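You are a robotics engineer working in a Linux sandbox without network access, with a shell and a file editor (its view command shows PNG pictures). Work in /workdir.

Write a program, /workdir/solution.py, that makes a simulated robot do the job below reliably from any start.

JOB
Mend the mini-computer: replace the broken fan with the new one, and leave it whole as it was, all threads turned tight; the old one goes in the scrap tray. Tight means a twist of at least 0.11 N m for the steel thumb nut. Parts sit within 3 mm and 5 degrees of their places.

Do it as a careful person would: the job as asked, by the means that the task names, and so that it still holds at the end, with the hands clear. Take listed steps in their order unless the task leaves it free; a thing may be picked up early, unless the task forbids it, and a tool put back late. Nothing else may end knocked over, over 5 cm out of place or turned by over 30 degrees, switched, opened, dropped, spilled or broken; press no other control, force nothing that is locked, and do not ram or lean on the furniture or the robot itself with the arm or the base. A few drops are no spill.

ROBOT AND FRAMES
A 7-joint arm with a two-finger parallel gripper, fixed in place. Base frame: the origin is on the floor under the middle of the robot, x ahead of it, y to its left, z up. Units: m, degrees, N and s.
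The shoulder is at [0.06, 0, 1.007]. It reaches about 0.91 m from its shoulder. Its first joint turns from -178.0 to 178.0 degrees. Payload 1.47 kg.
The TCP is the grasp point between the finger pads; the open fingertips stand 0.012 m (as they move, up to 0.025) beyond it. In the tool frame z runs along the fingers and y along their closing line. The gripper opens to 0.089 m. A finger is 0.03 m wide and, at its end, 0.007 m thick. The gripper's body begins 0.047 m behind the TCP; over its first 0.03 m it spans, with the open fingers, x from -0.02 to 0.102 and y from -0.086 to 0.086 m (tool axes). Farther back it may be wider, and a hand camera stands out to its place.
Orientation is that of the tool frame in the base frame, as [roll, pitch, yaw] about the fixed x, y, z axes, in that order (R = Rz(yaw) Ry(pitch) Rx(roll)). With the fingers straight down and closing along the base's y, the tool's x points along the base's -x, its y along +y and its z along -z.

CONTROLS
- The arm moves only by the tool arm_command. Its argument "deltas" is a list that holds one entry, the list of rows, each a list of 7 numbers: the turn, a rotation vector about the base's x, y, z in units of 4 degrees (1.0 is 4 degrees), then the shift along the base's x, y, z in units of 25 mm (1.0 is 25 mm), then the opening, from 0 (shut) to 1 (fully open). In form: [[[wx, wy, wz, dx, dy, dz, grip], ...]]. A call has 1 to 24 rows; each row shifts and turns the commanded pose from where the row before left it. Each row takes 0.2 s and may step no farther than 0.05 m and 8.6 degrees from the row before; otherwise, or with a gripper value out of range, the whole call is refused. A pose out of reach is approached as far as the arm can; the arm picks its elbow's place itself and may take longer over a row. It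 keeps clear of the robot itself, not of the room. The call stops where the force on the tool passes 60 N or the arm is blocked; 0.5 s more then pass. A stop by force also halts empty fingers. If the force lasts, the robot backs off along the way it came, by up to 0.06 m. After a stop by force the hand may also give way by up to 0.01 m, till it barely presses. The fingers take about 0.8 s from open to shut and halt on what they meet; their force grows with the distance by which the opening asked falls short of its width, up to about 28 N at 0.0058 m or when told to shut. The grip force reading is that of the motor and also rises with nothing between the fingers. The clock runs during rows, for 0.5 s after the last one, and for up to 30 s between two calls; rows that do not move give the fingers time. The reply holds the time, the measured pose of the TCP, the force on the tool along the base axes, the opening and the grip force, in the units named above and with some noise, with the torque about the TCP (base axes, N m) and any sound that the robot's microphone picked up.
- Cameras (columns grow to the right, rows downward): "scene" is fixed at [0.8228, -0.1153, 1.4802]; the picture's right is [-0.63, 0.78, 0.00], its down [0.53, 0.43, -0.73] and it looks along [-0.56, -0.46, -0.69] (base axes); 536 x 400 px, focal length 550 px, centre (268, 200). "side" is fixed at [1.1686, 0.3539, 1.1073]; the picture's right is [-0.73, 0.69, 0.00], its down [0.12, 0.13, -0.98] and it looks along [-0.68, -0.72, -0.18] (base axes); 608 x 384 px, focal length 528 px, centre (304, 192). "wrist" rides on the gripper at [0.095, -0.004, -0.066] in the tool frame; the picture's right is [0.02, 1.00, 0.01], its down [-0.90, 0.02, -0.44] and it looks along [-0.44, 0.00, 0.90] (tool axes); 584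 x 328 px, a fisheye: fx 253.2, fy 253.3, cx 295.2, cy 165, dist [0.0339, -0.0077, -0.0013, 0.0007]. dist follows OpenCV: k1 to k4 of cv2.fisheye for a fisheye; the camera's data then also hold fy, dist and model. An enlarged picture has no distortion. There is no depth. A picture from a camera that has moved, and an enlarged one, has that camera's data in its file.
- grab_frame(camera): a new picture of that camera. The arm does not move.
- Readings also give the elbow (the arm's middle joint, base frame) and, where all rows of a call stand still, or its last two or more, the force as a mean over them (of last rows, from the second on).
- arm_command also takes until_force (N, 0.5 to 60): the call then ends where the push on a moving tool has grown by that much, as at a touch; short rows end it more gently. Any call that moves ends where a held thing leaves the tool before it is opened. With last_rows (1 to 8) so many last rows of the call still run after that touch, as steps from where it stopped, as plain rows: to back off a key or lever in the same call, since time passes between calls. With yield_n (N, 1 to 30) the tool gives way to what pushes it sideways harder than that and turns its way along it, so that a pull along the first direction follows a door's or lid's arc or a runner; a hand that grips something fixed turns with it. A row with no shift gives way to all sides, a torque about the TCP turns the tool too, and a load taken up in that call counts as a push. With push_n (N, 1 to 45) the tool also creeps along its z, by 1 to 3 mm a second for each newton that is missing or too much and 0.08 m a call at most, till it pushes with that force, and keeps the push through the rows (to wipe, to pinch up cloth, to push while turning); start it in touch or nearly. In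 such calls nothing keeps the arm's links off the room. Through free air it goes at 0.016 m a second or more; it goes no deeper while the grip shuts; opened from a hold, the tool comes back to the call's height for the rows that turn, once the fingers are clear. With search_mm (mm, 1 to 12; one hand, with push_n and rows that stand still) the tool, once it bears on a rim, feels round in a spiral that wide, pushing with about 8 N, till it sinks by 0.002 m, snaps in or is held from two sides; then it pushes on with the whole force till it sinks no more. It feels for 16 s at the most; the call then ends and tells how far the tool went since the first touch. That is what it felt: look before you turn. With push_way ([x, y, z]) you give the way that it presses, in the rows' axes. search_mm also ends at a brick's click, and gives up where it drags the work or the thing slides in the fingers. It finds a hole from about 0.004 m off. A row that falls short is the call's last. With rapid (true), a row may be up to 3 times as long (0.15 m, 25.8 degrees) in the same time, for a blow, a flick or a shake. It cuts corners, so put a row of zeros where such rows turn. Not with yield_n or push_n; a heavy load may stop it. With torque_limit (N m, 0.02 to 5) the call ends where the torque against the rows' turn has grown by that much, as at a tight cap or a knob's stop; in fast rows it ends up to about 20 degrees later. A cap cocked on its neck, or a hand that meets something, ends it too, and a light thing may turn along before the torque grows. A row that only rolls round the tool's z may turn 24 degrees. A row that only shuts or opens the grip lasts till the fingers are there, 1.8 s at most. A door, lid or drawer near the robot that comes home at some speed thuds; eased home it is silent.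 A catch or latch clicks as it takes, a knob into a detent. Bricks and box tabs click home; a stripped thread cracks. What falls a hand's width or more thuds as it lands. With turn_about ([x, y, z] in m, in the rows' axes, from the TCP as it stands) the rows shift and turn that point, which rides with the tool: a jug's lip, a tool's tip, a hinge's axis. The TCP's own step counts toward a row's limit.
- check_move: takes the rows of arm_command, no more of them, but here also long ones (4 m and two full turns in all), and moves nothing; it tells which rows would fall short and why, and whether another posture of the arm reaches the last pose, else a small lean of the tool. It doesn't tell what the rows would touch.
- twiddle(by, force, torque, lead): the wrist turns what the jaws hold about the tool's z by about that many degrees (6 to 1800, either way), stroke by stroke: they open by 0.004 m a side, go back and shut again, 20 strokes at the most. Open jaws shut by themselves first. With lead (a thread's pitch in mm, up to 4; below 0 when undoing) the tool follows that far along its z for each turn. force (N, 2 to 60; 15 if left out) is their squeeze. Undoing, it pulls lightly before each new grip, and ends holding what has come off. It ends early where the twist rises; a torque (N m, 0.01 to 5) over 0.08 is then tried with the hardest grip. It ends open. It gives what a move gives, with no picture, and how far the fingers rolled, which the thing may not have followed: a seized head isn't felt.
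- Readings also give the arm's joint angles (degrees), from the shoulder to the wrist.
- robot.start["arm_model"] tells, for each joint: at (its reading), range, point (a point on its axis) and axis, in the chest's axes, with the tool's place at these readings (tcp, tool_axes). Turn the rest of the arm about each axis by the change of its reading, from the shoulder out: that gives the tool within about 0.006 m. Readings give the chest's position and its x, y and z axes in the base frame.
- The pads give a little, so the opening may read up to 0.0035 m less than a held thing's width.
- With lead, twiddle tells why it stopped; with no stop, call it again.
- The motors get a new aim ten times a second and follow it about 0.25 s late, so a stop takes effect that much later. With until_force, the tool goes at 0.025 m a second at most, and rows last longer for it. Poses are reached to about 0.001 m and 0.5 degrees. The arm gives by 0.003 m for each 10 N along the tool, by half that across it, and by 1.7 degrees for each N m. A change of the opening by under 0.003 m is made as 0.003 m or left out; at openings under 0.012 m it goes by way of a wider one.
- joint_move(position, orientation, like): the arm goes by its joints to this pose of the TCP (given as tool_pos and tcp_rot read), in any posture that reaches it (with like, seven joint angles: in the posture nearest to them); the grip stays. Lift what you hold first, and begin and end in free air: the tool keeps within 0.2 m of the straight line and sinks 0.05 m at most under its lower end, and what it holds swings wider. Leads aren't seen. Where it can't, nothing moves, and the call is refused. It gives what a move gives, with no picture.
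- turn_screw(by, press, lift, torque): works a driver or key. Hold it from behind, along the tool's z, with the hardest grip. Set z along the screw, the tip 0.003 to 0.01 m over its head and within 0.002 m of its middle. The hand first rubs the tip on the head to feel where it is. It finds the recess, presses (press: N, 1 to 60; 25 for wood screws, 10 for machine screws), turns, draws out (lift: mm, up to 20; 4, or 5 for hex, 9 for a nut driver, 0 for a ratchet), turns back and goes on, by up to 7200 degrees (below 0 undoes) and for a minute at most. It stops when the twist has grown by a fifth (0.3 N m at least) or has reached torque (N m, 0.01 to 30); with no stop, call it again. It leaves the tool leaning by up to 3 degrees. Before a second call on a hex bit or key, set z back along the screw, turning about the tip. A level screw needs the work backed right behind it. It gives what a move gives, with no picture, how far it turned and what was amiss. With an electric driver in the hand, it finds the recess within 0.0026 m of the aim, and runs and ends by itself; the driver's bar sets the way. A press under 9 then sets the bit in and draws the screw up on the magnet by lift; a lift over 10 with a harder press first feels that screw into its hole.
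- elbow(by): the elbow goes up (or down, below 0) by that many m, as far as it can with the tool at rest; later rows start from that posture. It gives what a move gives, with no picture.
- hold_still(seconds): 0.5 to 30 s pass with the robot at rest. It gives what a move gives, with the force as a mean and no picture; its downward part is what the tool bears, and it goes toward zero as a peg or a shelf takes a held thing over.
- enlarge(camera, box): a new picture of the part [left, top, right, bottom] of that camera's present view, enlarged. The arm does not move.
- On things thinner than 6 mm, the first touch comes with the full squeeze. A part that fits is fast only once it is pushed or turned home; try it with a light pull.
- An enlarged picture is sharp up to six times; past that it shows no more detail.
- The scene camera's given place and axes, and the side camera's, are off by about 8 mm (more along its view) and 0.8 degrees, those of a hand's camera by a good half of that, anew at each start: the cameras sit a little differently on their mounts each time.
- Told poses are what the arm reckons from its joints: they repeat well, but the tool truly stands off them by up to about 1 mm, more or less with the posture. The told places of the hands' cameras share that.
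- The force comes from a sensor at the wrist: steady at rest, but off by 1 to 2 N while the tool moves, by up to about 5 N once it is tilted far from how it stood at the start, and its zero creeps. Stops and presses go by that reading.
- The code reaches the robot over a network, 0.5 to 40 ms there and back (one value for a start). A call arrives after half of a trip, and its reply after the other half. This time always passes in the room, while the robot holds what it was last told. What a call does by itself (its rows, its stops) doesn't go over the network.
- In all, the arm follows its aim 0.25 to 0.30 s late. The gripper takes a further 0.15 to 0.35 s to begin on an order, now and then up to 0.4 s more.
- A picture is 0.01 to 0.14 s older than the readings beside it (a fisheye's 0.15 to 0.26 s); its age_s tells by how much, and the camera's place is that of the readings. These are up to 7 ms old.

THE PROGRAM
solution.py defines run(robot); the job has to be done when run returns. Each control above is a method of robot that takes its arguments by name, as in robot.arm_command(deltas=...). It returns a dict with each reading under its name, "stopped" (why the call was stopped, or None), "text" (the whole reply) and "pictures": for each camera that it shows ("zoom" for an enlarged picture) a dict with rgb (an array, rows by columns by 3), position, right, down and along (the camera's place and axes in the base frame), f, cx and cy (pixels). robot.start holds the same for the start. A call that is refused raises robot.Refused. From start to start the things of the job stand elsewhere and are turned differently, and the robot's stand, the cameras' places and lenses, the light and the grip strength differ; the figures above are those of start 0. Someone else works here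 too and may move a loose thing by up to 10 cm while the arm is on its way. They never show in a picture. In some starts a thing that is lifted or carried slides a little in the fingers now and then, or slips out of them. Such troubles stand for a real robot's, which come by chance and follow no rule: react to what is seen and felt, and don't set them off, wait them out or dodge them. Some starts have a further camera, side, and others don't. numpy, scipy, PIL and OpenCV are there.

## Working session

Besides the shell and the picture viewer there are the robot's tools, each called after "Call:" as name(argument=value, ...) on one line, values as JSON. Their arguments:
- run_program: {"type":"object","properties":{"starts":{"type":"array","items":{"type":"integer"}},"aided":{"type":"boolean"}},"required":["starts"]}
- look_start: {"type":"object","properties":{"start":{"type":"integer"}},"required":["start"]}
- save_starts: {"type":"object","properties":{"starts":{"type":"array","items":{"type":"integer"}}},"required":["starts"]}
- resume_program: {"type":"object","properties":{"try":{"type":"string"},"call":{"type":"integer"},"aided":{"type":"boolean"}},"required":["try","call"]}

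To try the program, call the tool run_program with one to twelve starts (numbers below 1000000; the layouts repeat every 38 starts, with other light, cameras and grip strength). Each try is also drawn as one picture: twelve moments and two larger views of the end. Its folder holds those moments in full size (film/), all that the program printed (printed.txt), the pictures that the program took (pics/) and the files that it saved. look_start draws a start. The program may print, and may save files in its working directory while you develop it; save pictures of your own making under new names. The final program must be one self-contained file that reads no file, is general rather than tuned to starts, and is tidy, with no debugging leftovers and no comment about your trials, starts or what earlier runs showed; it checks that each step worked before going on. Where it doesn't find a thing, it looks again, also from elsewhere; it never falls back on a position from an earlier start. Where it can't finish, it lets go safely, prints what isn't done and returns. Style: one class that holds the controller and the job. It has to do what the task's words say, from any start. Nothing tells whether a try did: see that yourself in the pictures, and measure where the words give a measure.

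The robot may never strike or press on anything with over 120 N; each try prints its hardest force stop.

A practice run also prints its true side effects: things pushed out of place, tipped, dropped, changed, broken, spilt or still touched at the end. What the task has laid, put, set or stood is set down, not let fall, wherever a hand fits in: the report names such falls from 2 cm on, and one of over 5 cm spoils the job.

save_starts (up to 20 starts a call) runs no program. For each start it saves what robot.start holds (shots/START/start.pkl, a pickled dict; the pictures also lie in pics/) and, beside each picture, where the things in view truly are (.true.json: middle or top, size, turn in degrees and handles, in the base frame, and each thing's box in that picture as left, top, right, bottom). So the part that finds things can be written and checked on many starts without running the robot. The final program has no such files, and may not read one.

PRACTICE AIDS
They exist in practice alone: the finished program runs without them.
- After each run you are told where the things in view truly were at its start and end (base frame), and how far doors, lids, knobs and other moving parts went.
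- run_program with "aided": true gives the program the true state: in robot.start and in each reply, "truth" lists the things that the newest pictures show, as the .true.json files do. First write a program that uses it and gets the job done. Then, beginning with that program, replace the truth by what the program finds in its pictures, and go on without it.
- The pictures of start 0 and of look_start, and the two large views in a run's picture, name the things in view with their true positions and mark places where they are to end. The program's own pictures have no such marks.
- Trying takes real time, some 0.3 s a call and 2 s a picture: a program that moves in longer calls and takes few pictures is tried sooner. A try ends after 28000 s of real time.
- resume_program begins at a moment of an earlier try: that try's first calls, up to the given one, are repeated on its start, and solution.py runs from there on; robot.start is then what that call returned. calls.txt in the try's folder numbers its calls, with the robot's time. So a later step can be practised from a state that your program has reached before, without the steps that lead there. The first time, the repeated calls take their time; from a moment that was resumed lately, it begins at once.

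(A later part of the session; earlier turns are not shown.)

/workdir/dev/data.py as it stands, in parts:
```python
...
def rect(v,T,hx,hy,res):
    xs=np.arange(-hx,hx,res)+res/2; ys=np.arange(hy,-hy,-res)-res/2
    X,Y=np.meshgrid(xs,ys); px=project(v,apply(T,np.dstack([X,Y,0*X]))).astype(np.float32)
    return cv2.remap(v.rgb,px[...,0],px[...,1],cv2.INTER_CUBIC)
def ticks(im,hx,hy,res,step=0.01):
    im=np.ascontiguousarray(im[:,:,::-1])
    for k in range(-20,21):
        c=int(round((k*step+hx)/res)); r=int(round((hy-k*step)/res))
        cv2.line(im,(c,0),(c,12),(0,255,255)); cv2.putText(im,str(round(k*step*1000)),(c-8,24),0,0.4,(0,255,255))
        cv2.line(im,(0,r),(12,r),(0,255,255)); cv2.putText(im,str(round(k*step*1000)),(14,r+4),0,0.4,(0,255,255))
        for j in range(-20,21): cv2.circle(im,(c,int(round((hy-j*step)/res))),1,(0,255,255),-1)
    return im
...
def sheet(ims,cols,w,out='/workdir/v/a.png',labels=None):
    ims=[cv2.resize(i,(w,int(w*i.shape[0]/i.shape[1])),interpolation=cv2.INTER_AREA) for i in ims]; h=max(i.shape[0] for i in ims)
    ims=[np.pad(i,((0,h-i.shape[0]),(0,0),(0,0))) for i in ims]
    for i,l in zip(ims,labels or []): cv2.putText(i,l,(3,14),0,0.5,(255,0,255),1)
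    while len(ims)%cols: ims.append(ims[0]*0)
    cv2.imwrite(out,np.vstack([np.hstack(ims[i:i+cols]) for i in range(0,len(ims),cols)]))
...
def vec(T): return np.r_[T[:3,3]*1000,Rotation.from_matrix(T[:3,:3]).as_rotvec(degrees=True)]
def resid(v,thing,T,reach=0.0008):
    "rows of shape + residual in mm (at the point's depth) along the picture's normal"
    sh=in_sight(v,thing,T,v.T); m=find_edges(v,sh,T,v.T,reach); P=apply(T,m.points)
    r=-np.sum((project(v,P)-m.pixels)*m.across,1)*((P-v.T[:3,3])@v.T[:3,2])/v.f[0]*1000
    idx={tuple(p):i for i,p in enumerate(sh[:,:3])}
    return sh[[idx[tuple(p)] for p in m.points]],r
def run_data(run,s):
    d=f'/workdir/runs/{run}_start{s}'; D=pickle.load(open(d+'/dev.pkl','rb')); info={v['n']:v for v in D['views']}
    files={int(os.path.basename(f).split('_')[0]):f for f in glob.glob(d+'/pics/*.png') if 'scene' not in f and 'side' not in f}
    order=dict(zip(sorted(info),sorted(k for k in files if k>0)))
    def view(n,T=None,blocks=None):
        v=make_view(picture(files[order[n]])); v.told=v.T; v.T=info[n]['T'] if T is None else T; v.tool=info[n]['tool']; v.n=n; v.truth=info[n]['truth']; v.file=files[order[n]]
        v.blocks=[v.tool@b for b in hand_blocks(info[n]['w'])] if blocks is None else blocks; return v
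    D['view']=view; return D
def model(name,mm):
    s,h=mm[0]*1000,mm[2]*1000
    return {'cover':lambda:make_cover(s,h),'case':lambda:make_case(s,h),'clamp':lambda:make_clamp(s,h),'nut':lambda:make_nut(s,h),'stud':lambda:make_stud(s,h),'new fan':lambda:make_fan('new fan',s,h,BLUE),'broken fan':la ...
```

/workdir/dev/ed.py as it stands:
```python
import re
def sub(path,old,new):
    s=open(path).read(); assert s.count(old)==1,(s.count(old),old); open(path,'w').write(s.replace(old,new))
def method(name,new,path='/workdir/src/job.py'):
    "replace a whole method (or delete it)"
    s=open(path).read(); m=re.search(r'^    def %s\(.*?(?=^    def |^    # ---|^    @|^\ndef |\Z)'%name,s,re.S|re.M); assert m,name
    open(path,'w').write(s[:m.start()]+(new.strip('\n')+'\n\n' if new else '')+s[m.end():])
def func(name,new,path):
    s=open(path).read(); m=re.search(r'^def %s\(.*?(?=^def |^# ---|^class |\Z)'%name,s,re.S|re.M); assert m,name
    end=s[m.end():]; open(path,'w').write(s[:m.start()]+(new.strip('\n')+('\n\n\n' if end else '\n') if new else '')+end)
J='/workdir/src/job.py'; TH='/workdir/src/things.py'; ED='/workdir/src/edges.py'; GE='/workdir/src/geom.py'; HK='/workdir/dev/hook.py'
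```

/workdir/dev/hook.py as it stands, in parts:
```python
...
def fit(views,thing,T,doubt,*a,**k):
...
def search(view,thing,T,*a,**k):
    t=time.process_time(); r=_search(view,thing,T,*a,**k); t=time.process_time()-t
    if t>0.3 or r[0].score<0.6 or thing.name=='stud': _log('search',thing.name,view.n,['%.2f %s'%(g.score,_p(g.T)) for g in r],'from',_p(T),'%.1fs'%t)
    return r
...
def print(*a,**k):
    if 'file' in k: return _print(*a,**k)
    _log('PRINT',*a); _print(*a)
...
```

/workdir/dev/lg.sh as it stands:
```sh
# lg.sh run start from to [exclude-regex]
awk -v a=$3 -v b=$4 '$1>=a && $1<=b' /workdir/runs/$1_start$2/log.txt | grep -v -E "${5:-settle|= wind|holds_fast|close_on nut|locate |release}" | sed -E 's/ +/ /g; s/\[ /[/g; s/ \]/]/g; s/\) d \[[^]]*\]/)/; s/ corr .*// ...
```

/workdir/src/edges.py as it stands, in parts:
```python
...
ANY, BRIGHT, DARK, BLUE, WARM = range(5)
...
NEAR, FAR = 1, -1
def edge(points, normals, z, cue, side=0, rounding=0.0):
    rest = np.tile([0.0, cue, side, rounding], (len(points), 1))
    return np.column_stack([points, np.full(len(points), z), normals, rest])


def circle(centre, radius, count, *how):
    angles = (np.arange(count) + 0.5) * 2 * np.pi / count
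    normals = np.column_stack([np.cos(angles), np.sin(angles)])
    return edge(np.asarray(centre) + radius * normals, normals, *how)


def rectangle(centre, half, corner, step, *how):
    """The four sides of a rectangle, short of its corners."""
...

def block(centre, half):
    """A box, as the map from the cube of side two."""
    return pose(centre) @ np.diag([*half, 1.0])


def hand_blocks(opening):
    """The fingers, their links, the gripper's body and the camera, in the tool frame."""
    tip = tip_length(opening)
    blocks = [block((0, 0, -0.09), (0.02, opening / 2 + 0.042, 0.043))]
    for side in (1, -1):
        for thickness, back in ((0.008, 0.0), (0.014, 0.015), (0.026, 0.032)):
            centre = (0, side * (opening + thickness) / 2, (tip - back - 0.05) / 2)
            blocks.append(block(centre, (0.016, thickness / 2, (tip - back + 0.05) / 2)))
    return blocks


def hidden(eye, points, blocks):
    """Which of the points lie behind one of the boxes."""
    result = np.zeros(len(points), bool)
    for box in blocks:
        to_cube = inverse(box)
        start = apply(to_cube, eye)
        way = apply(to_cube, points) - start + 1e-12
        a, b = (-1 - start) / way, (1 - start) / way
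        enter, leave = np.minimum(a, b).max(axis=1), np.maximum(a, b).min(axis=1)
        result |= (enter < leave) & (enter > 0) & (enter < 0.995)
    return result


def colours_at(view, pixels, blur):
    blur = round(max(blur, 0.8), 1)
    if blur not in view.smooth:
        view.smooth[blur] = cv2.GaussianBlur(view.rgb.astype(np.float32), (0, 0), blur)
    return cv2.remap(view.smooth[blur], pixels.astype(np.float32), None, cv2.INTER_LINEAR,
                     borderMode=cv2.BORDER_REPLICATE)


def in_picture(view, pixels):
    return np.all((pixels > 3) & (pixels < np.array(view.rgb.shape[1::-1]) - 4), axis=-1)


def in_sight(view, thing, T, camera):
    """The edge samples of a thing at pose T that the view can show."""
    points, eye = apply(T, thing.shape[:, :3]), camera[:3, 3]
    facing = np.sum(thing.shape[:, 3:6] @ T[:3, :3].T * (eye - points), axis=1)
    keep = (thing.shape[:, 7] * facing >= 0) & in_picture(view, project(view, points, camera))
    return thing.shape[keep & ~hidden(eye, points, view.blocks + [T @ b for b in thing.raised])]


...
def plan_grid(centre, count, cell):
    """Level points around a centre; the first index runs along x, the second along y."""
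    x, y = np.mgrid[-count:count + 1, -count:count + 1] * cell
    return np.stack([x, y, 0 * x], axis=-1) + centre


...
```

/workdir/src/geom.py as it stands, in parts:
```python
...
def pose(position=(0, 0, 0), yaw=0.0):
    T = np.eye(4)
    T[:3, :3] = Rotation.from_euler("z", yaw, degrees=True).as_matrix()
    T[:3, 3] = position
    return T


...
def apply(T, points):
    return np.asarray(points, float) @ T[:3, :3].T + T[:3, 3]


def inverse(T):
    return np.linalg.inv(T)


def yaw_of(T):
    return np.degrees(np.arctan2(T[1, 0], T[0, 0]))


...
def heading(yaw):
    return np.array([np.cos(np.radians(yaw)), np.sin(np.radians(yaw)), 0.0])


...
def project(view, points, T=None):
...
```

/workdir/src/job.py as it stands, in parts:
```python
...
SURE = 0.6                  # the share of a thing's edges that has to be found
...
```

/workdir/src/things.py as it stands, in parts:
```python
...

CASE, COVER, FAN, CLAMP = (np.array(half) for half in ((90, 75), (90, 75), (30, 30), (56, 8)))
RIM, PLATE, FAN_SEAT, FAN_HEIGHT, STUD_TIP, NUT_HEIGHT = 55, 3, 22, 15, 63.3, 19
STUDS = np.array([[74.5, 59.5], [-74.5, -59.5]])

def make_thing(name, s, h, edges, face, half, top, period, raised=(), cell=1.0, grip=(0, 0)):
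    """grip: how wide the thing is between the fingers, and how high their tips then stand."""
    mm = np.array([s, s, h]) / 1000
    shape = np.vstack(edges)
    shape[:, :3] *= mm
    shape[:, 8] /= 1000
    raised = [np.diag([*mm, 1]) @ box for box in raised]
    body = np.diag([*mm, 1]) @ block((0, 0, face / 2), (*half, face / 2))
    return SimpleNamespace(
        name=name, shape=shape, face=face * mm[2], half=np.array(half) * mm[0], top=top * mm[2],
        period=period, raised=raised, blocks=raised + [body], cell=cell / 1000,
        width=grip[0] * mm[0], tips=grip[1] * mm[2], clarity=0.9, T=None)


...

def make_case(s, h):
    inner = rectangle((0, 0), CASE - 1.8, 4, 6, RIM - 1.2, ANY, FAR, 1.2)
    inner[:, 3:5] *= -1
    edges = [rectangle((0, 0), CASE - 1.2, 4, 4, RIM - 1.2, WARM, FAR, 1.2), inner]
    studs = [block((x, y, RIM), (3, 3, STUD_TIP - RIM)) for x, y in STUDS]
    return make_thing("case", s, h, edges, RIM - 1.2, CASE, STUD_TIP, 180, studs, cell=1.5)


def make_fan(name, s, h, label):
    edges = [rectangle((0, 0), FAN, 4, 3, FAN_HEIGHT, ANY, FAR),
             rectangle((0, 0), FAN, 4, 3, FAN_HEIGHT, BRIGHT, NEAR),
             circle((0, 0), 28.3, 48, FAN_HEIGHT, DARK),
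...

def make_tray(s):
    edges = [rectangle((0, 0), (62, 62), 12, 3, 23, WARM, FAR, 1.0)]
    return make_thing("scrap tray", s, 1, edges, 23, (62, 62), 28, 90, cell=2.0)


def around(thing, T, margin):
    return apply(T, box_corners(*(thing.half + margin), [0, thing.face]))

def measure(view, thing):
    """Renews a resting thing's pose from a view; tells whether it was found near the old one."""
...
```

View /workdir/v/a.png

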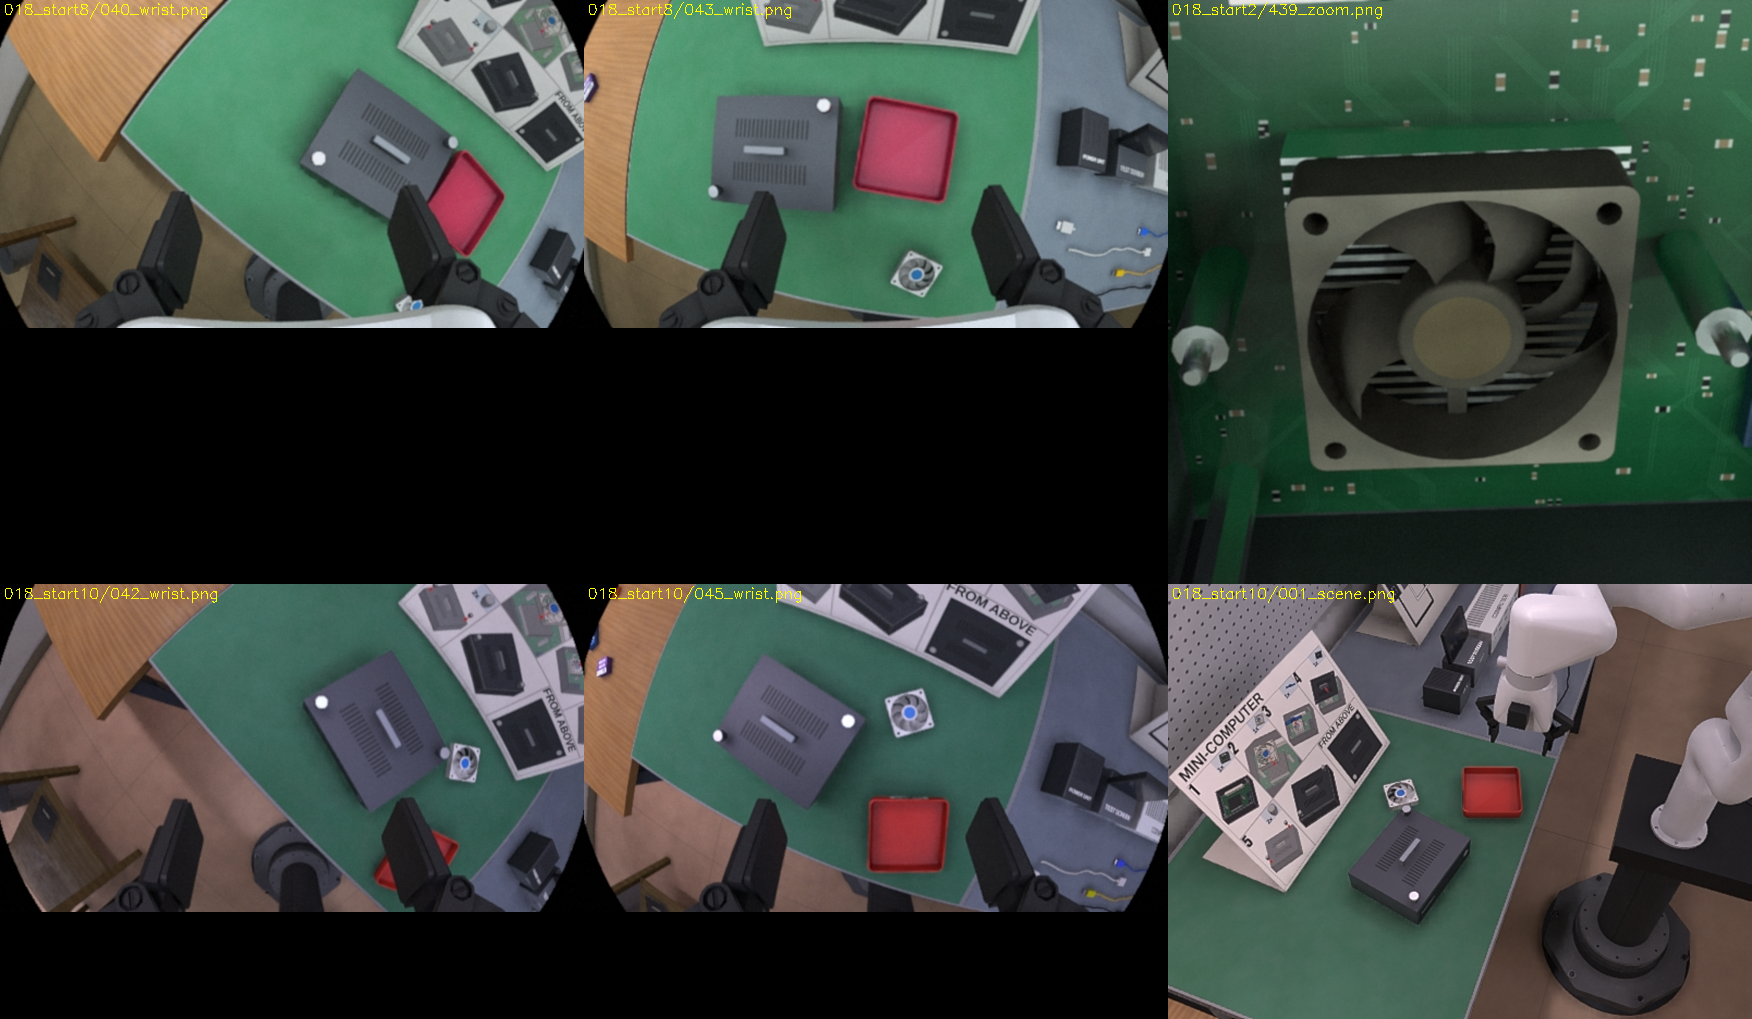

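```bash
cd /workdir && cat > dev/maps.py <<'EOF'
exec(open('/workdir/dev/data.py').read())
ims=[];labs=[]
for a in sys.argv[1:]:
    run,s=a.split(':'); D=run_data(run,s); p0=D['plan0']; plan=plan_grid(p0+[0.52,0.52,0],260,0.002)
    vs=[v for v in (D['view'](i['n']) for i in D['views'][:12]) if v.dist is not None]
    im=np.zeros(plan.shape); w=np.zeros(plan.shape[:2])+1e-9
    for v in vs:
        px=project(v,plan); k=in_picture(v,px)*~hidden(v.T[:3,3],plan.reshape(-1,3),v.blocks).reshape(w.shape)/(0.01+np.linalg.norm((plan-v.T[:3,3])[...,:2],axis=-1))**8; im+=colours_at(v,px,0.8)*k[...,None]; w+=k
    im=np.ascontiguousarray((im/w[...,None])[:,:,::-1],np.uint8)
    m=cv2.resize(D['mat'].astype(np.uint8),im.shape[:2],interpolation=0); cv2.drawContours(im,cv2.findContours(m,1,1)[0],-1,(0,255,255),1)
    c=((np.array([0.06,0])-p0[:2])/0.002).astype(int)[::-1]
    for r in (0.36,0.67,0.74,0.80): cv2.circle(im,tuple(map(int,c)),int(r/0.002),(255,0,255),1)
    ims.append(im); labs.append(a)
sheet(ims,3,521,labels=labs)
EOF
python dev/maps.py 018:16 018:17 018:31 018:8 018:9 018:10; python - <<'EOF'
import json,glob,numpy as np
for s in range(38):
    T={}
    for f in glob.glob(f'/workdir/shots/{s}/pics/*.true.json'):
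        d=json.load(open(f)); d=d if isinstance(d,list) else d.get('things',d)
        for t in d:
            if 'centre' in t or 'top' in t: T[t['name']]=t
    p=lambda n:np.array(T[n].get('centre',T[n].get('top')))[:2]-[.06,0]
    try:
        c=p('vented cover'); r=np.linalg.norm(c); u=c/r; v=np.array([-u[1],u[0]]); rel=lambda n:((p(n)-c)@np.array([u,v]).T*100).round().astype(int)
        print(s,'r%.0f'%(r*100),'f',*rel('new fan'),'t',*rel('scrap' if 'scrap' in T else 'scrap tray'),end=' | ')
    except KeyError as e: print(s,e,end=' | ')
EOF
```

```text
0 r62 f -5 12 t -7 -20 | 1 r63 f -22 -15 t -11 -22 | 2 r67 f -19 -7 t -8 -17 | 3 r60 f -22 -7 t -13 -17 | 4 r63 f -20 -7 t -5 -19 | 5 r57 f -17 -3 t -13 -21 | 6 r58 f -15 -11 t 1 -20 | 7 r67 f -4 14 t -9 -16 | 8 r56 f -24 -16 t -5 -19 | 9 r61 f -16 -5 t -7 -29 | 10 r62 f -2 -20 t -21 -15 | 11 r62 f -24 -16 t -8 -18 | 12 r63 f -25 -13 t -11 -28 | 13 r61 f 5 -18 t -10 -18 | 14 r57 f -22 -27 t -3 -23 | 15 r50 f -26 -21 t -12 -18 | 16 r71 f -10 4 t -5 -18 | 17 r68 f 2 -22 t -14 -22 | 18 r64 f -26 -10 t -12 -17 | 19 r57 f -13 5 t -1 -19 | 20 r62 f -13 7 t -20 -8 | 21 r59 f -19 -4 t -8 -19 | 22 r68 f -23 -21 t -8 -21 | 23 r60 f -20 -19 t -9 -22 | 24 r60 f -26 -12 t -10 -21 | 25 r66 f -21 -4 t -12 -17 | 26 r68 f -23 -19 t -8 -18 | 27 r65 f -20 -16 t -4 -19 | 28 r62 f -11 -11 t -10 -25 | 29 r64 f -19 -8 t -4 -21 | 30 r64 f -28 -7 t -13 -17 | 31 r71 f -14 9 t -7 -21 | 32 r56 f -14 7 t -21 -23 | 33 r55 f -21 -12 t -6 -18 | 34 r51 f -19 -14 t -7 -24 | 35 r63 f -15 0 t -6 -25 | 36 r61 f -19 5 t -18 -19 | 37 r71 f -23 -25 t -7 -18 | 
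```

View /workdir/v/a.png

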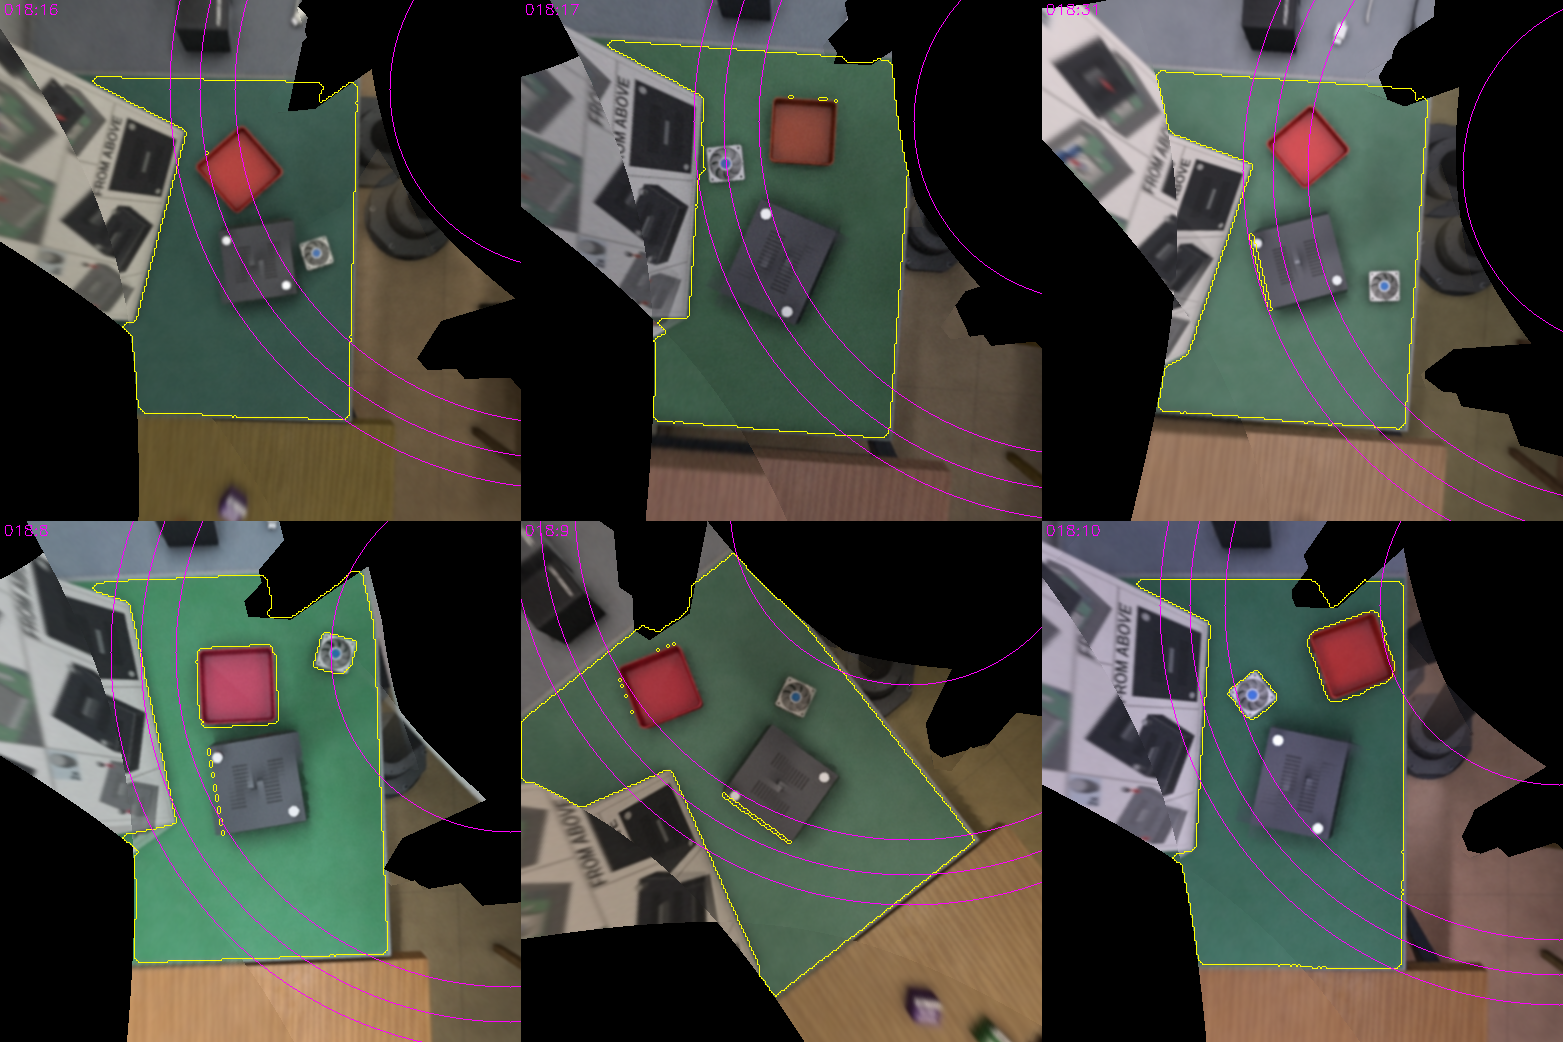

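```bash
cd /workdir && cat > dev/slides.py <<'EOF'
import sys,glob,re,numpy as np
np.set_printoptions(precision=1,suppress=True)
for f in sorted(glob.glob('/workdir/runs/%s_start*/log.txt'%sys.argv[1])):
    out=[];last=None
    for l in open(f):
        m=re.search(r'= (take_up|check_hold) (.*?) ->.*in_hand \[(.*)\]',l)
        if ' fit ' in l: q=re.search(r'q(\d\.\d\d)',l)[1]
        if m:
            v=np.array(m[3].split(),float)
            if m[1]=='take_up': name=m[2]
            elif np.abs(v-last).max()>float(sys.argv[2]): out.append('%s %s q%s %s'%(l.split()[0],name,q,re.sub(' +',' ',str(v-last))))
            last=v
        if '##' in l and not re.search('torque grew|pop|snap|it sank',l): out.append(re.sub(' +',' ',l.strip())[:110])
    print(f.split('/')[-2][9:],'; '.join(out))
EOF
python dev/slides.py 018 1.2; sh dev/lg.sh 018 7 640 900 'settle|= wind|close_on|locate |release|take_up|pick|check_hold'
```

```text
10 
16 295.1 nut q1.00 [ 1.5 -0.1 0.6 0. 0. 0. ]
17 
2 429.6 nut q0.97 [0.2 0.7 1.5 0. 0. 0. ]
3 262.9 nut q0.95 [ 1.2 0.7 0.5 0. -0. 0. ]; 443.5 nut q0.97 [2.1 0.8 0.7 0. 0. 0. ]
31 233.7 nut q1.00 [ 1.3 0.1 -0.3 0. 0. 0. ]
4 257.6 nut q0.98 [1.4 0.3 0.1 0. 0. 0. ]; 414.2 nut q0.98 [ 1.3 0.2 -0.8 0. 0. 0. ]
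5 503.6 cover q0.86 [-5.1 0.1 -5.2 0.1 -0.1 0.2]
6 
7 
8 
9 
 645.5 fit new fan [423] q0.99 s0.74 (545.2 -431.6 672.3 y44.5) TRUE d[-0.2 -0.4 -0.3] dy 0.5
 656.9 fit new fan [431] q0.90 s0.74 (470.9 -552.2 736.7 y-12.7 t0.4) TRUE d[0.1 0.2 0.3] dy -0.3
 656.9 fit case [431] q0.69 s0.38 (450.4 -547.9 672.7 y-12.8) TRUE d[-0.4 -0.1 -0.7] dy -0.2
 663.5 = lower_onto (471.3 -552.6 693.7 y-12.8) 0.0120 -> 0.0000 tool (471.8 -553.0 718.6 y-12.7 t0.5) F[-0.5 0.3 1.4] Tq[-0.04, 0.02, -0.01] w58.1
 669.3 check_seat new fan 
 674.3 fit case [444] q0.73 s0.55 (450.6 -547.7 672.6 y-12.9) TRUE d[-0.6 -0.3 -0.6] dy -0.1
 674.3 fit new fan [444] q1.00 s0.74 (471.9 -552.4 693.8 y-12.7) TRUE d[-0.9 -0.6 -0.8] dy -0.3
 674.3 install clamp 
 676.6 fit case [447] q0.73 s0.55 (450.6 -547.6 672.7 y-12.9) TRUE d[-0.6 -0.4 -0.7] dy -0.1
 681.5 fit clamp [451] q0.96 s0.50 (146.7 -502.5 671.9 y-87.8) TRUE d[-0.7 -0.5 0.1] dy -0.2
 691.6 fit clamp [459] q0.86 s0.50 (146.8 -502.2 671.9 y-87.8) TRUE d[-0.8 -0.8 0.1] dy -0.2
 703.2 fit clamp [466] q0.97 s0.32 (472.6 -552.0 736.6 y-13.0 t0.4) TRUE d[0.4 -0. 1.4] dy -0.0
 703.2 fit case [466] q0.95 s0.38 (452.6 -548.4 672.7 y-12.8) TRUE d[-2.6 0.4 -0.7] dy -0.2
 709.4 = lower_onto (473.4 -553.1 708.3 y-12.8) 0.0120 -> 0.0068 tool (474.6 -553.5 745.3 y-12.4 t0.9) F[-0.3 0.3 1.6] Tq[0.0, 0.01, -0.01] w11.5
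 709.4 ## 471 arm_command None stopped in row 4: it sank and bears again, or is held from two sides; the commanded pose is now the measured one [0.4715, -0.552, 0.7384] [
 715.6 = feel_in -> 0.0069 tool (471.5 -552.0 738.4 y-12.7 t0.4) F[-0.77 0.17 5.56] Tq[0.02, -0.06, -0.01] w11.5
 715.6 . 472 [0.4716, -0.5523, 0.7383] [-1.28, 0.31, 3.71] [0.05, -0.02, 0.01] 0.0115
 717.2 . 473 [0.4716, -0.5525, 0.7383] [-2.15, 1.33, 5.33] [0.09, -0.02, 0.0] 0.0115
 718.7 . 474 [0.4716, -0.5526, 0.7381] [-3.65, 3.48, 8.58] [0.12, 0.04, -0.03] 0.0115
 720.3 . 475 [0.4715, -0.5525, 0.7381] [-2.4, 2.17, 8.99] [0.11, 0.03, -0.01] 0.0115
 721.9 . 476 [0.4715, -0.5526, 0.7379] [-3.66, 3.81, 11.93] [0.12, 0.06, -0.05] 0.0115
 723.4 ## 477 arm_command snap None [0.4711, -0.5522, 0.7372] [-2.3, 2.8, 11.7] 0.0115
 723.4 . 477 [0.4711, -0.5522, 0.7372] [-2.4, 2.73, 11.79] [0.13, 0.13, -0.02] 0.0115
 725.2 . 478 [0.4712, -0.5522, 0.7372] [-0.75, 0.22, 2.89] [-0.03, 0.0, -0.01] 0.0115
 726.8 = press_home tool (471.2 -552.2 737.2 y-12.7 t0.4) F[-0.75 0.22 2.89] Tq[-0.03, 0.0, -0.01] w11.5 ff27
 732.4 check_seat clamp 
 737.0 fit case [487] q0.79 s0.55 (450.6 -547.4 672.6 y-12.9) TRUE d[-0.6 -0.6 -0.6] dy -0.1
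 737.0 fit clamp [487] q0.85 s0.50 (470.5 -552.0 706.7 y-12.8) TRUE d[0.5 -0. 1.3] dy -0.2
 737.0 install cover 
 739.3 fit case [490] q0.75 s0.55 (450.6 -547.5 672.6 y-12.9) TRUE d[-0.6 -0.5 -0.6] dy -0.1
 743.8 fit cover [493] q0.96 s0.86 (162.3 -725.5 672.3 y-102.7) TRUE d[-0.3 -0.5 -0.3] dy -0.3
 757.7 fit cover [504] q0.87 s0.51 (162.4 -725.6 672.3 y-102.7) TRUE d[-0.4 -0.4 -0.3] dy -0.3
 769.4 fit cover [511] q0.95 s0.59 (450.5 -546.7 746.6 y-13.3 t0.1) TRUE d[-0.5 -0.3 -0.6] dy 0.3
 775.3 = lower_onto (450.6 -547.5 726.2 y-12.9) 0.0120 -> 0.0002 tool (445.7 -546.5 758.7 y-12.7 t9.0) F[-0.6 0. 0.4] Tq[-0.16, -0.17, -0.01] w9.5
 781.5 check_seat cover 
 785.9 fit cover [523] q0.96 s0.86 (450.7 -547.2 726.1 y-12.7) TRUE d[-0.7 -0.8 -0.1] dy -0.3
 785.9 start_nut nut 
 788.2 fit cover [526] q0.96 s0.86 (450.7 -547.4 725.9 y-12.7) TRUE d[-0.7 -0.6 0.1] dy -0.3
 792.3 fit nut [530] q1.00 s1.00 (331.5 -422.0 672.6 y-12.7) TRUE d[-0.5 0. -0.6] dy 105.7
 802.4 fit nut [538] q1.00 s1.00 (331.6 -422.3 672.6 y-12.7) TRUE d[-0.6 0.3 -0.6] dy 105.7
 813.0 fit nut [545] q0.98 s1.00 (533.3 -506.8 746.2 y60.9 t0.1) TRUE d[-0.3 -1.2 -0.2] dy 135.1
 813.0 search stud 545 ['0.85 (532.8 -507.3 728.9 y61.0)'] from (533.5 -507.8 728.9 y61.0) 0.0s
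 813.0 fit stud [545] q0.88 s1.00 (532.8 -507.3 728.9 y61.0) 
 819.0 = lower_onto (532.8 -507.3 728.9 y61.0) 0.0082 -> 0.0059 tool (532.7 -507.1 766.0 y60.9 t0.3) F[-0.1 0.3 0.1] Tq[-0.05, -0.02, 0.0] w16.1
 832.7 = holds_fast 0.1100 -> True tool (532.4 -506.5 765.8 y-154.9 t0.5) F[-3.4 1.3 1.4] Tq[-0.08, -0.07, 0.0] w16.1
 832.7 tighten nut 
```

```bash
cd /workdir && sh dev/lg.sh 018 5 485 520 'settle|locate' ; cat > dev/t1.py <<'EOF'
exec(open('/workdir/dev/data.py').read())
ims=[]
for run,s,n in (('018',7,466),('018',7,444),('013',0,528),('013',1,None)):
    D=run_data(run,s); fs=[f for f in D['fits'] if f['name']=='case']; f=[f for f in fs if f['views'][0][0]==n][0] if n else fs[-1]
    v=D['view'](*f['views'][0]); mm=f['mm']; th=model('case',mm)
    t=[t for t in v.truth if t['name']=='mini computer'][0]; T=pose([*t['centre'][:2],f['T'][2,3]],yaw_of(f['T']))
    im=rect(v,T@pose((0,0,RIM*mm[2])),102*mm[0],86*mm[0],0.25*mm[0]); ims.append(ticks(im,0.102,0.086,0.00025))
sheet(ims,2,816)
EOF
python dev/t1.py
```

```text
 493.0 fit cover [318] q0.91 s0.47 (253.8 -531.9 754.3 y-10.9) TRUE d[0.2 -0.1 -1.3] dy -0.1
 494.8 = close_on cover tool (253.4 -531.4 785.6 y-10.7 t0.1) F[0.09 0.05 0.03] Tq[0.05, -0.06, 0.02] w8.8
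 494.8 = take_up cover in_hand [0.44 0. -31.34 -0.1 0. -0.]
 503.6 fit cover [325] q0.86 s0.60 (430.8 -550.7 705.3 y-100.6 t0.2) TRUE d[-0.8 -4.3 -1.3] dy -0.4
 503.6 = check_hold view325 in_hand [-4.69 0.05 -36.57 -0. -0.07 0.17]
 508.6 = lower_onto (429.5 -555.7 698.1 y-100.9) 0.0060 -> 0.0007 tool (428.7 -560.6 735.4 y-100.7 t0.1) F[0. 0.1 -0.4] Tq[-0.08, -0.03, -0.01] w8.8
 508.6 release 
 513.5 learn_seat clamp 37 
```

View /workdir/v/a.png

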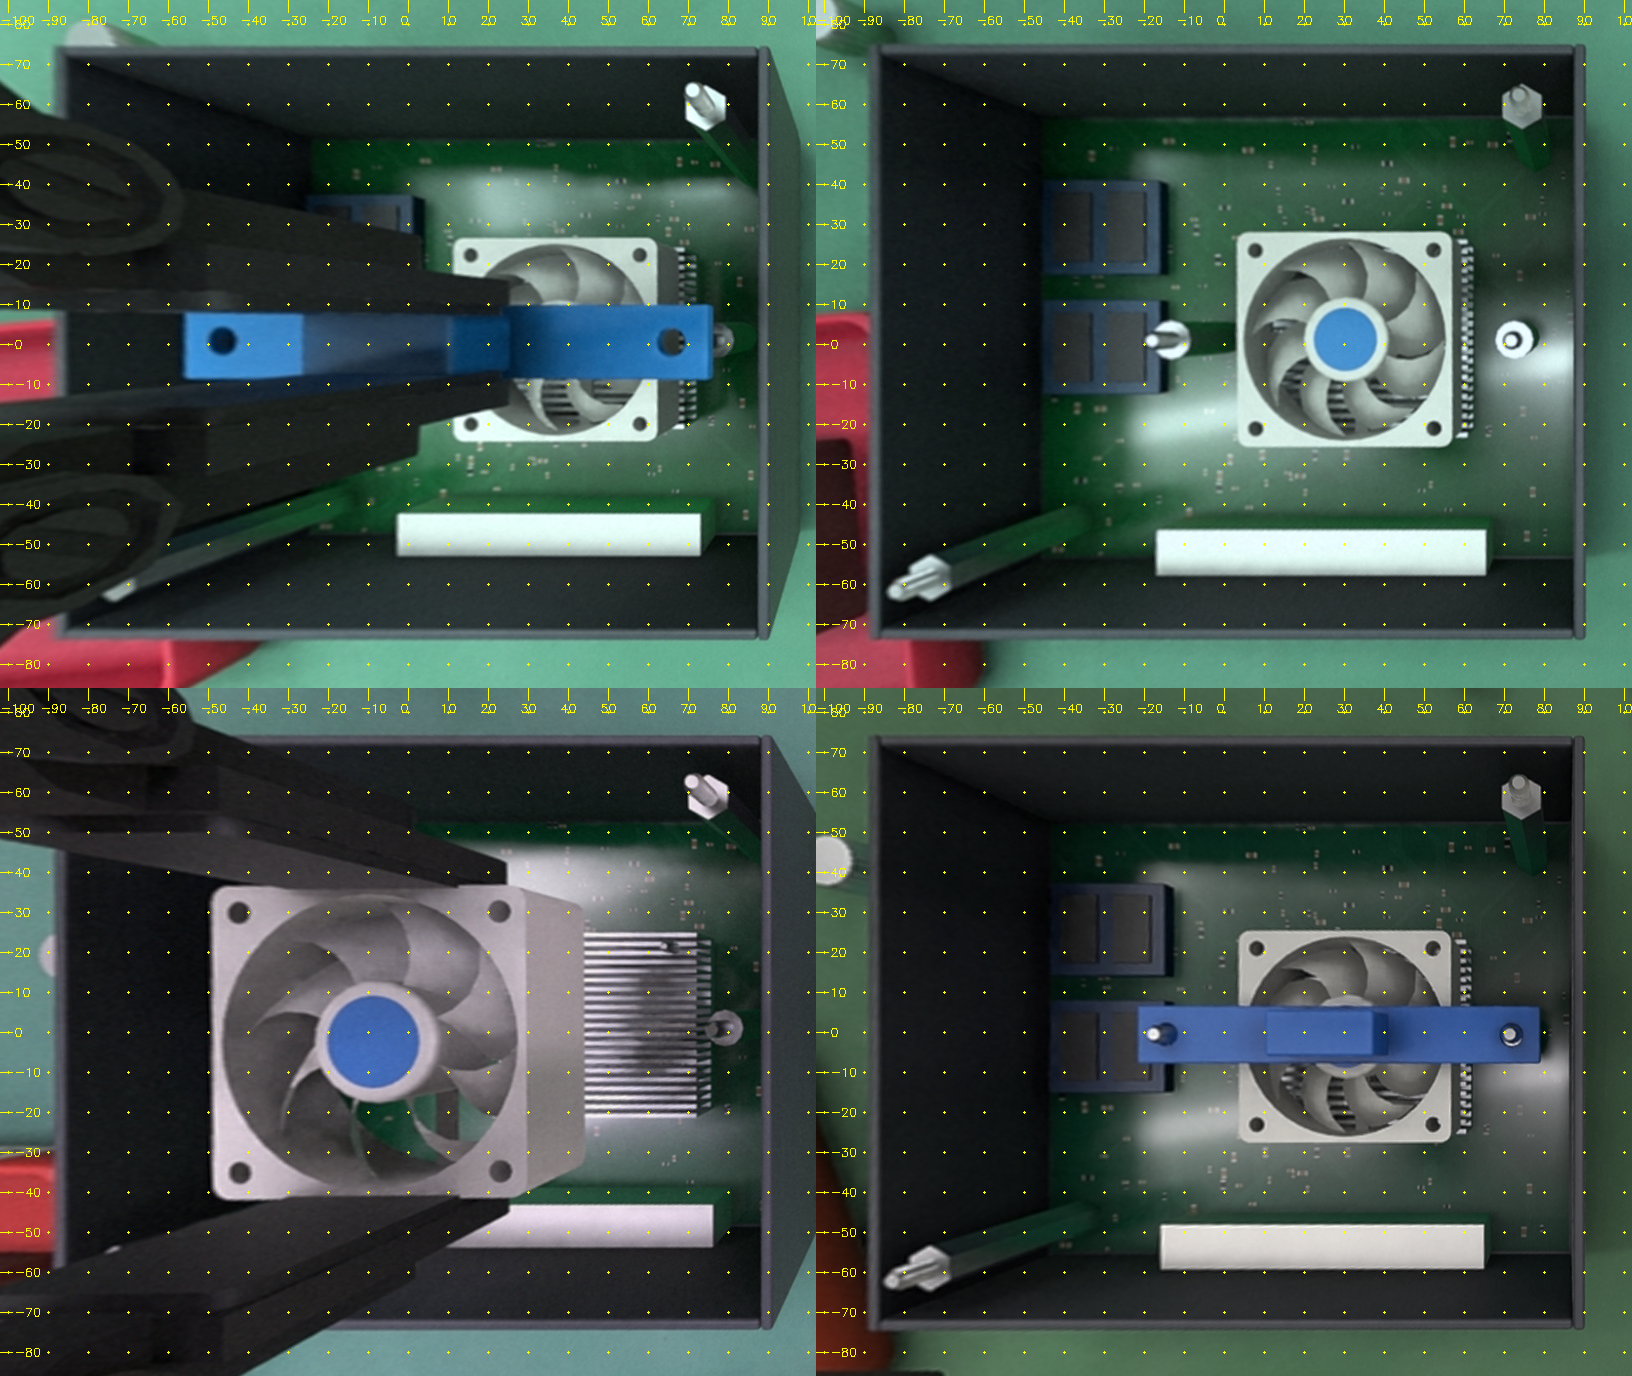

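```bash
cd /workdir && python - <<'EOF'
exec(open('/workdir/dev/ed.py').read())
sub(ED,'def block(centre, half):','''def hexagon(centre, apothem, *how):
    normals = np.repeat([heading(yaw)[:2] for yaw in range(0, 360, 60)], 5, axis=0)
    along = normals[:, ::-1] * [1, -1] * np.tile(np.linspace(-0.35, 0.35, 5), 6)[:, None]
    return edge(centre + apothem * (normals + along), normals, *how)


def block(centre, half):''')
sub(ED,'def hidden(eye, points, blocks):','''def walls(half, height):
    """The four walls of an open box."""
    return [block((*(side * half), height / 2), (*(np.abs(side[::-1]) * half + 1), height / 2))
            for side in np.array([[1, 0], [0, 1], [-1, 0], [0, -1]])]


def hand_hull(opening, load=()):
    """Points all over the hand and the boxes of its load, in the tool frame."""
    boxes = [*hand_blocks(opening), block((0.065, 0, -0.07), (0.042, 0.028, 0.023)), *load]
    cube = np.mgrid[-1:1:9j, -1:1:9j, -1:1:2j].reshape(3, -1).T
    return np.vstack([apply(box, cube) for box in boxes])


def hidden(eye, points, blocks):''')
sub(ED,"The fingers, their links, the gripper's body and the camera, in the tool frame.","The fingers, their links and the gripper's body, in the tool frame.")
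sub(ED,'def in_sight(view, thing, T, camera):','''def shows(view, grid):
    """Which points of a grid the view has in sight."""
    behind = hidden(view.T[:3, 3], grid.reshape(-1, 3), view.blocks).reshape(grid.shape[:2])
    return in_picture(view, project(view, grid)) & ~behind


def in_sight(view, thing, T, camera):''')
sub(TH,'blocks=raised + [body], cell','blocks=raised + [body], hollow=None, cell')
func('make_case','''
def make_case(s, h):
    inner = rectangle((0, 0), CASE - 1.8, 4, 6, RIM - 1.2, ANY, FAR, 1.2)
    inner[:, 3:5] *= -1
    edges = [rectangle((0, 0), CASE - 1.2, 4, 4, RIM - 1.2, WARM, FAR, 1.2), inner]
    edges += [hexagon(stud, 4.9, RIM - 0.3, BRIGHT) for stud in STUDS]
    studs = [block((x, y, RIM), (2, 2, STUD_TIP - RIM)) for x, y in STUDS]
    case = make_thing("case", s, h, edges, RIM - 1.0, CASE, STUD_TIP, 180, studs, cell=1.2)
    case.hollow = case.raised + [sized(s, h) @ box for box in walls(CASE, RIM)]
    return case
''',TH)
func('make_tray','''
def make_tray(s):
    edges = [rectangle((0, 0), TRAY, 12, 3, 23, WARM, FAR, 1.0)]
    tray = make_thing("scrap tray", s, 1, edges, 23, TRAY, 28, 90, cell=2.0)
    tray.hollow = [sized(s, 1) @ box for box in walls(TRAY, 24)]
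    return tray
''',TH)
sub(TH,'''CASE, COVER, FAN, CLAMP = (np.array(half) for half in ((90, 75), (90, 75), (30, 30), (56, 8)))''','''CASE, COVER, FAN, CLAMP, TRAY = np.array([[90, 75], [90, 75], [30, 30], [56, 8], [62, 62]])''')
sub(TH,'def make_thing(name','''def sized(s, h):
    return np.diag([s / 1000, s / 1000, h / 1000, 1.0])


def make_thing(name''')
sub(TH,'raised = [np.diag([*mm, 1]) @ box','raised = [sized(s, h) @ box')
sub(TH,'body = np.diag([*mm, 1]) @ block','body = sized(s, h) @ block')
EOF
cat > dev/t1.py <<'EOF'
exec(open('/workdir/dev/data.py').read())
RESTING = np.array([0.005, 0.005, 0.0005, 0, 0, 5]); SURE=0.6
R=[]
for run,s in (('018',7),('013',0),('013',1),('018',2),('018',3),('018',4),('018',5),('018',6),('018',9)):
    D=run_data(run,s); fs=[f for f in D['fits'] if f['name']=='case']; o=[]
    for f in fs:
        v=D['view'](*f['views'][0]); mm=f['mm']; th=model('case',mm); th.T=f['T']
        t=[t for t in v.truth if t['name']=='mini computer'][0]; T=pose([*t['centre'][:2],f['T'][2,3]],yaw_of(f['T']))
        measure(v,th); r=fit([v],th,th.T,RESTING)
        o.append('%.1f>%.1f(%d)'%(vec(inverse(T)@f['T'])[0],vec(inverse(T)@th.T)[0],r.quality*100))
        sh,e=resid(v,th,th.T,0.001); p=sh[:,:3]/mm
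        grp=np.where(np.abs(p[:,2]-54.7)<.01,np.where(p[:,0]>0,0,1),np.where(sh[:,6]==WARM,np.where(np.abs(sh[:,3])>.5,2,3),np.where(np.abs(sh[:,3])>.5,4,5)))
        R.append([np.median(e[grp==g]) if (grp==g).any() else np.nan for g in range(6)]+[np.mean((e*sh[:,3])[grp==0])*2])
    print(s,*o)
print(np.nanmean(R,0),np.nanstd(R,0))
EOF
python dev/t1.py 2>&1 | grep -v -i warn
```

```text
  print(np.nanmean(R,0),np.nanstd(R,0))
  var = nanvar(a, axis=axis, dtype=dtype, out=out, ddof=ddof,
7 0.2>-0.0(65) 0.1>-0.1(70) 0.2>0.1(69) 0.2>0.1(69) 0.5>0.3(66) 0.4>0.4(59) 0.6>0.4(67) 0.5>0.4(68) 2.6>0.4(75) 0.5>0.4(71) 0.4>0.3(68)
0 0.9>0.8(77) 0.8>0.8(75) 0.7>0.6(77) 0.6>0.5(76) 0.7>0.6(75) 0.7>0.6(80) 1.0>1.0(69) 3.1>1.0(70) 1.1>1.1(65) 1.0>0.9(66) 0.5>0.4(79) 0.5>0.4(78) 1.0>1.0(79) 0.8>0.7(77) 0.8>0.7(77)
1 0.2>0.2(80) 0.2>0.2(86) 0.1>0.1(80) 0.2>0.2(85) -0.0>-0.0(79) 0.4>0.4(55) 0.1>0.0(78) 0.1>0.0(77) 0.7>0.6(70) -0.1>-0.1(78) -0.0>-0.1(78)
2 0.3>-0.2(62) -0.1>-0.3(65) 0.5>0.1(64) 0.1>0.0(66)
3 0.5>0.4(72) 0.5>0.4(77) 0.3>0.2(69) 0.4>0.2(75)
4 -0.1>-0.1(80) -0.1>-0.1(80) -0.0>-0.0(79) -0.0>-0.1(78)
5 0.6>0.5(74) 0.4>0.3(79) 0.1>0.0(80) -0.0>-0.2(79)
6 -0.6>-0.7(70) -0.6>-0.7(74) -0.3>-0.5(70) -0.3>-0.5(75)
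9 -0.1>-0.1(83) -0.1>-0.1(88) -0.1>-0.1(84) -0.1>-0.1(86)
[ 0.1   0.21 -0.04  0.01 -0.13   nan -0.53] [0.07 0.11 0.3  0.02 0.09  nan 0.21]
```

```bash
cd /workdir && cat > dev/t1.py <<'EOF'
exec(open('/workdir/dev/data.py').read())
RESTING = np.array([0.005, 0.005, 0.0005, 0, 0, 5]); SURE=0.6
ims=[];R=[]
for run,s,k in (('018',7,5),('013',1,5),('018',2,0),('018',7,0),('018',6,0),('018',3,2)):
    D=run_data(run,s); f=[f for f in D['fits'] if f['name']=='case'][k]
    v=D['view'](*f['views'][0]); mm=f['mm']; th=model('case',mm); th.T=f['T']; measure(v,th)
    G=lambda sh:np.where(np.abs(sh[:,2]/mm[2]-54.7)<.01,np.where(sh[:,0]>0,0,1),np.where(sh[:,6]==WARM,np.where(np.abs(sh[:,3])>.5,2,3),4))
    al=G(in_sight(v,th,th.T,v.T)); sh,e=resid(v,th,th.T,0.0015); g=G(sh)
    print(s,k,['%d/%d %.2f'%((np.abs(e[g==i])<0.35).sum(),(al==i).sum(),np.median(e[g==i])) for i in range(5) if (g==i).any()])
    for c in ((74.5,59.5),(-74.5,-59.5)):
        ims.append(ticks(rect(v,th.T@pose(np.array([*c,RIM])*mm),18*mm[0],18*mm[0],0.1*mm[0]),0.018,0.018,0.0001,0.005))
sheet(ims,6,270)
EOF
python dev/t1.py 2>&1 | grep -v -i warn
```

```text
7 5 ['5/25 0.01', '1/9 0.48', '0/29 -0.98', '46/46 0.01', '22/23 0.02']
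1 5 ['5/25 0.27', '0/29 -0.79', '46/49 0.03', '17/23 0.01']
2 0 ['10/27 0.11', '14/24 0.18', '5/35 -0.04', '82/84 0.02', '12/23 -0.26']
7 0 ['6/26 0.11', '18/24 0.20', '14/35 -0.04', '76/84 0.04', '14/23 -0.13']
6 0 ['16/26 0.08', '24/24 0.12', '18/35 0.22', '67/84 0.01', '16/23 -0.25']
3 2 ['12/28 0.31', '14/24 0.28', '15/35 0.11', '84/84 0.01', '13/23 -0.29']
```

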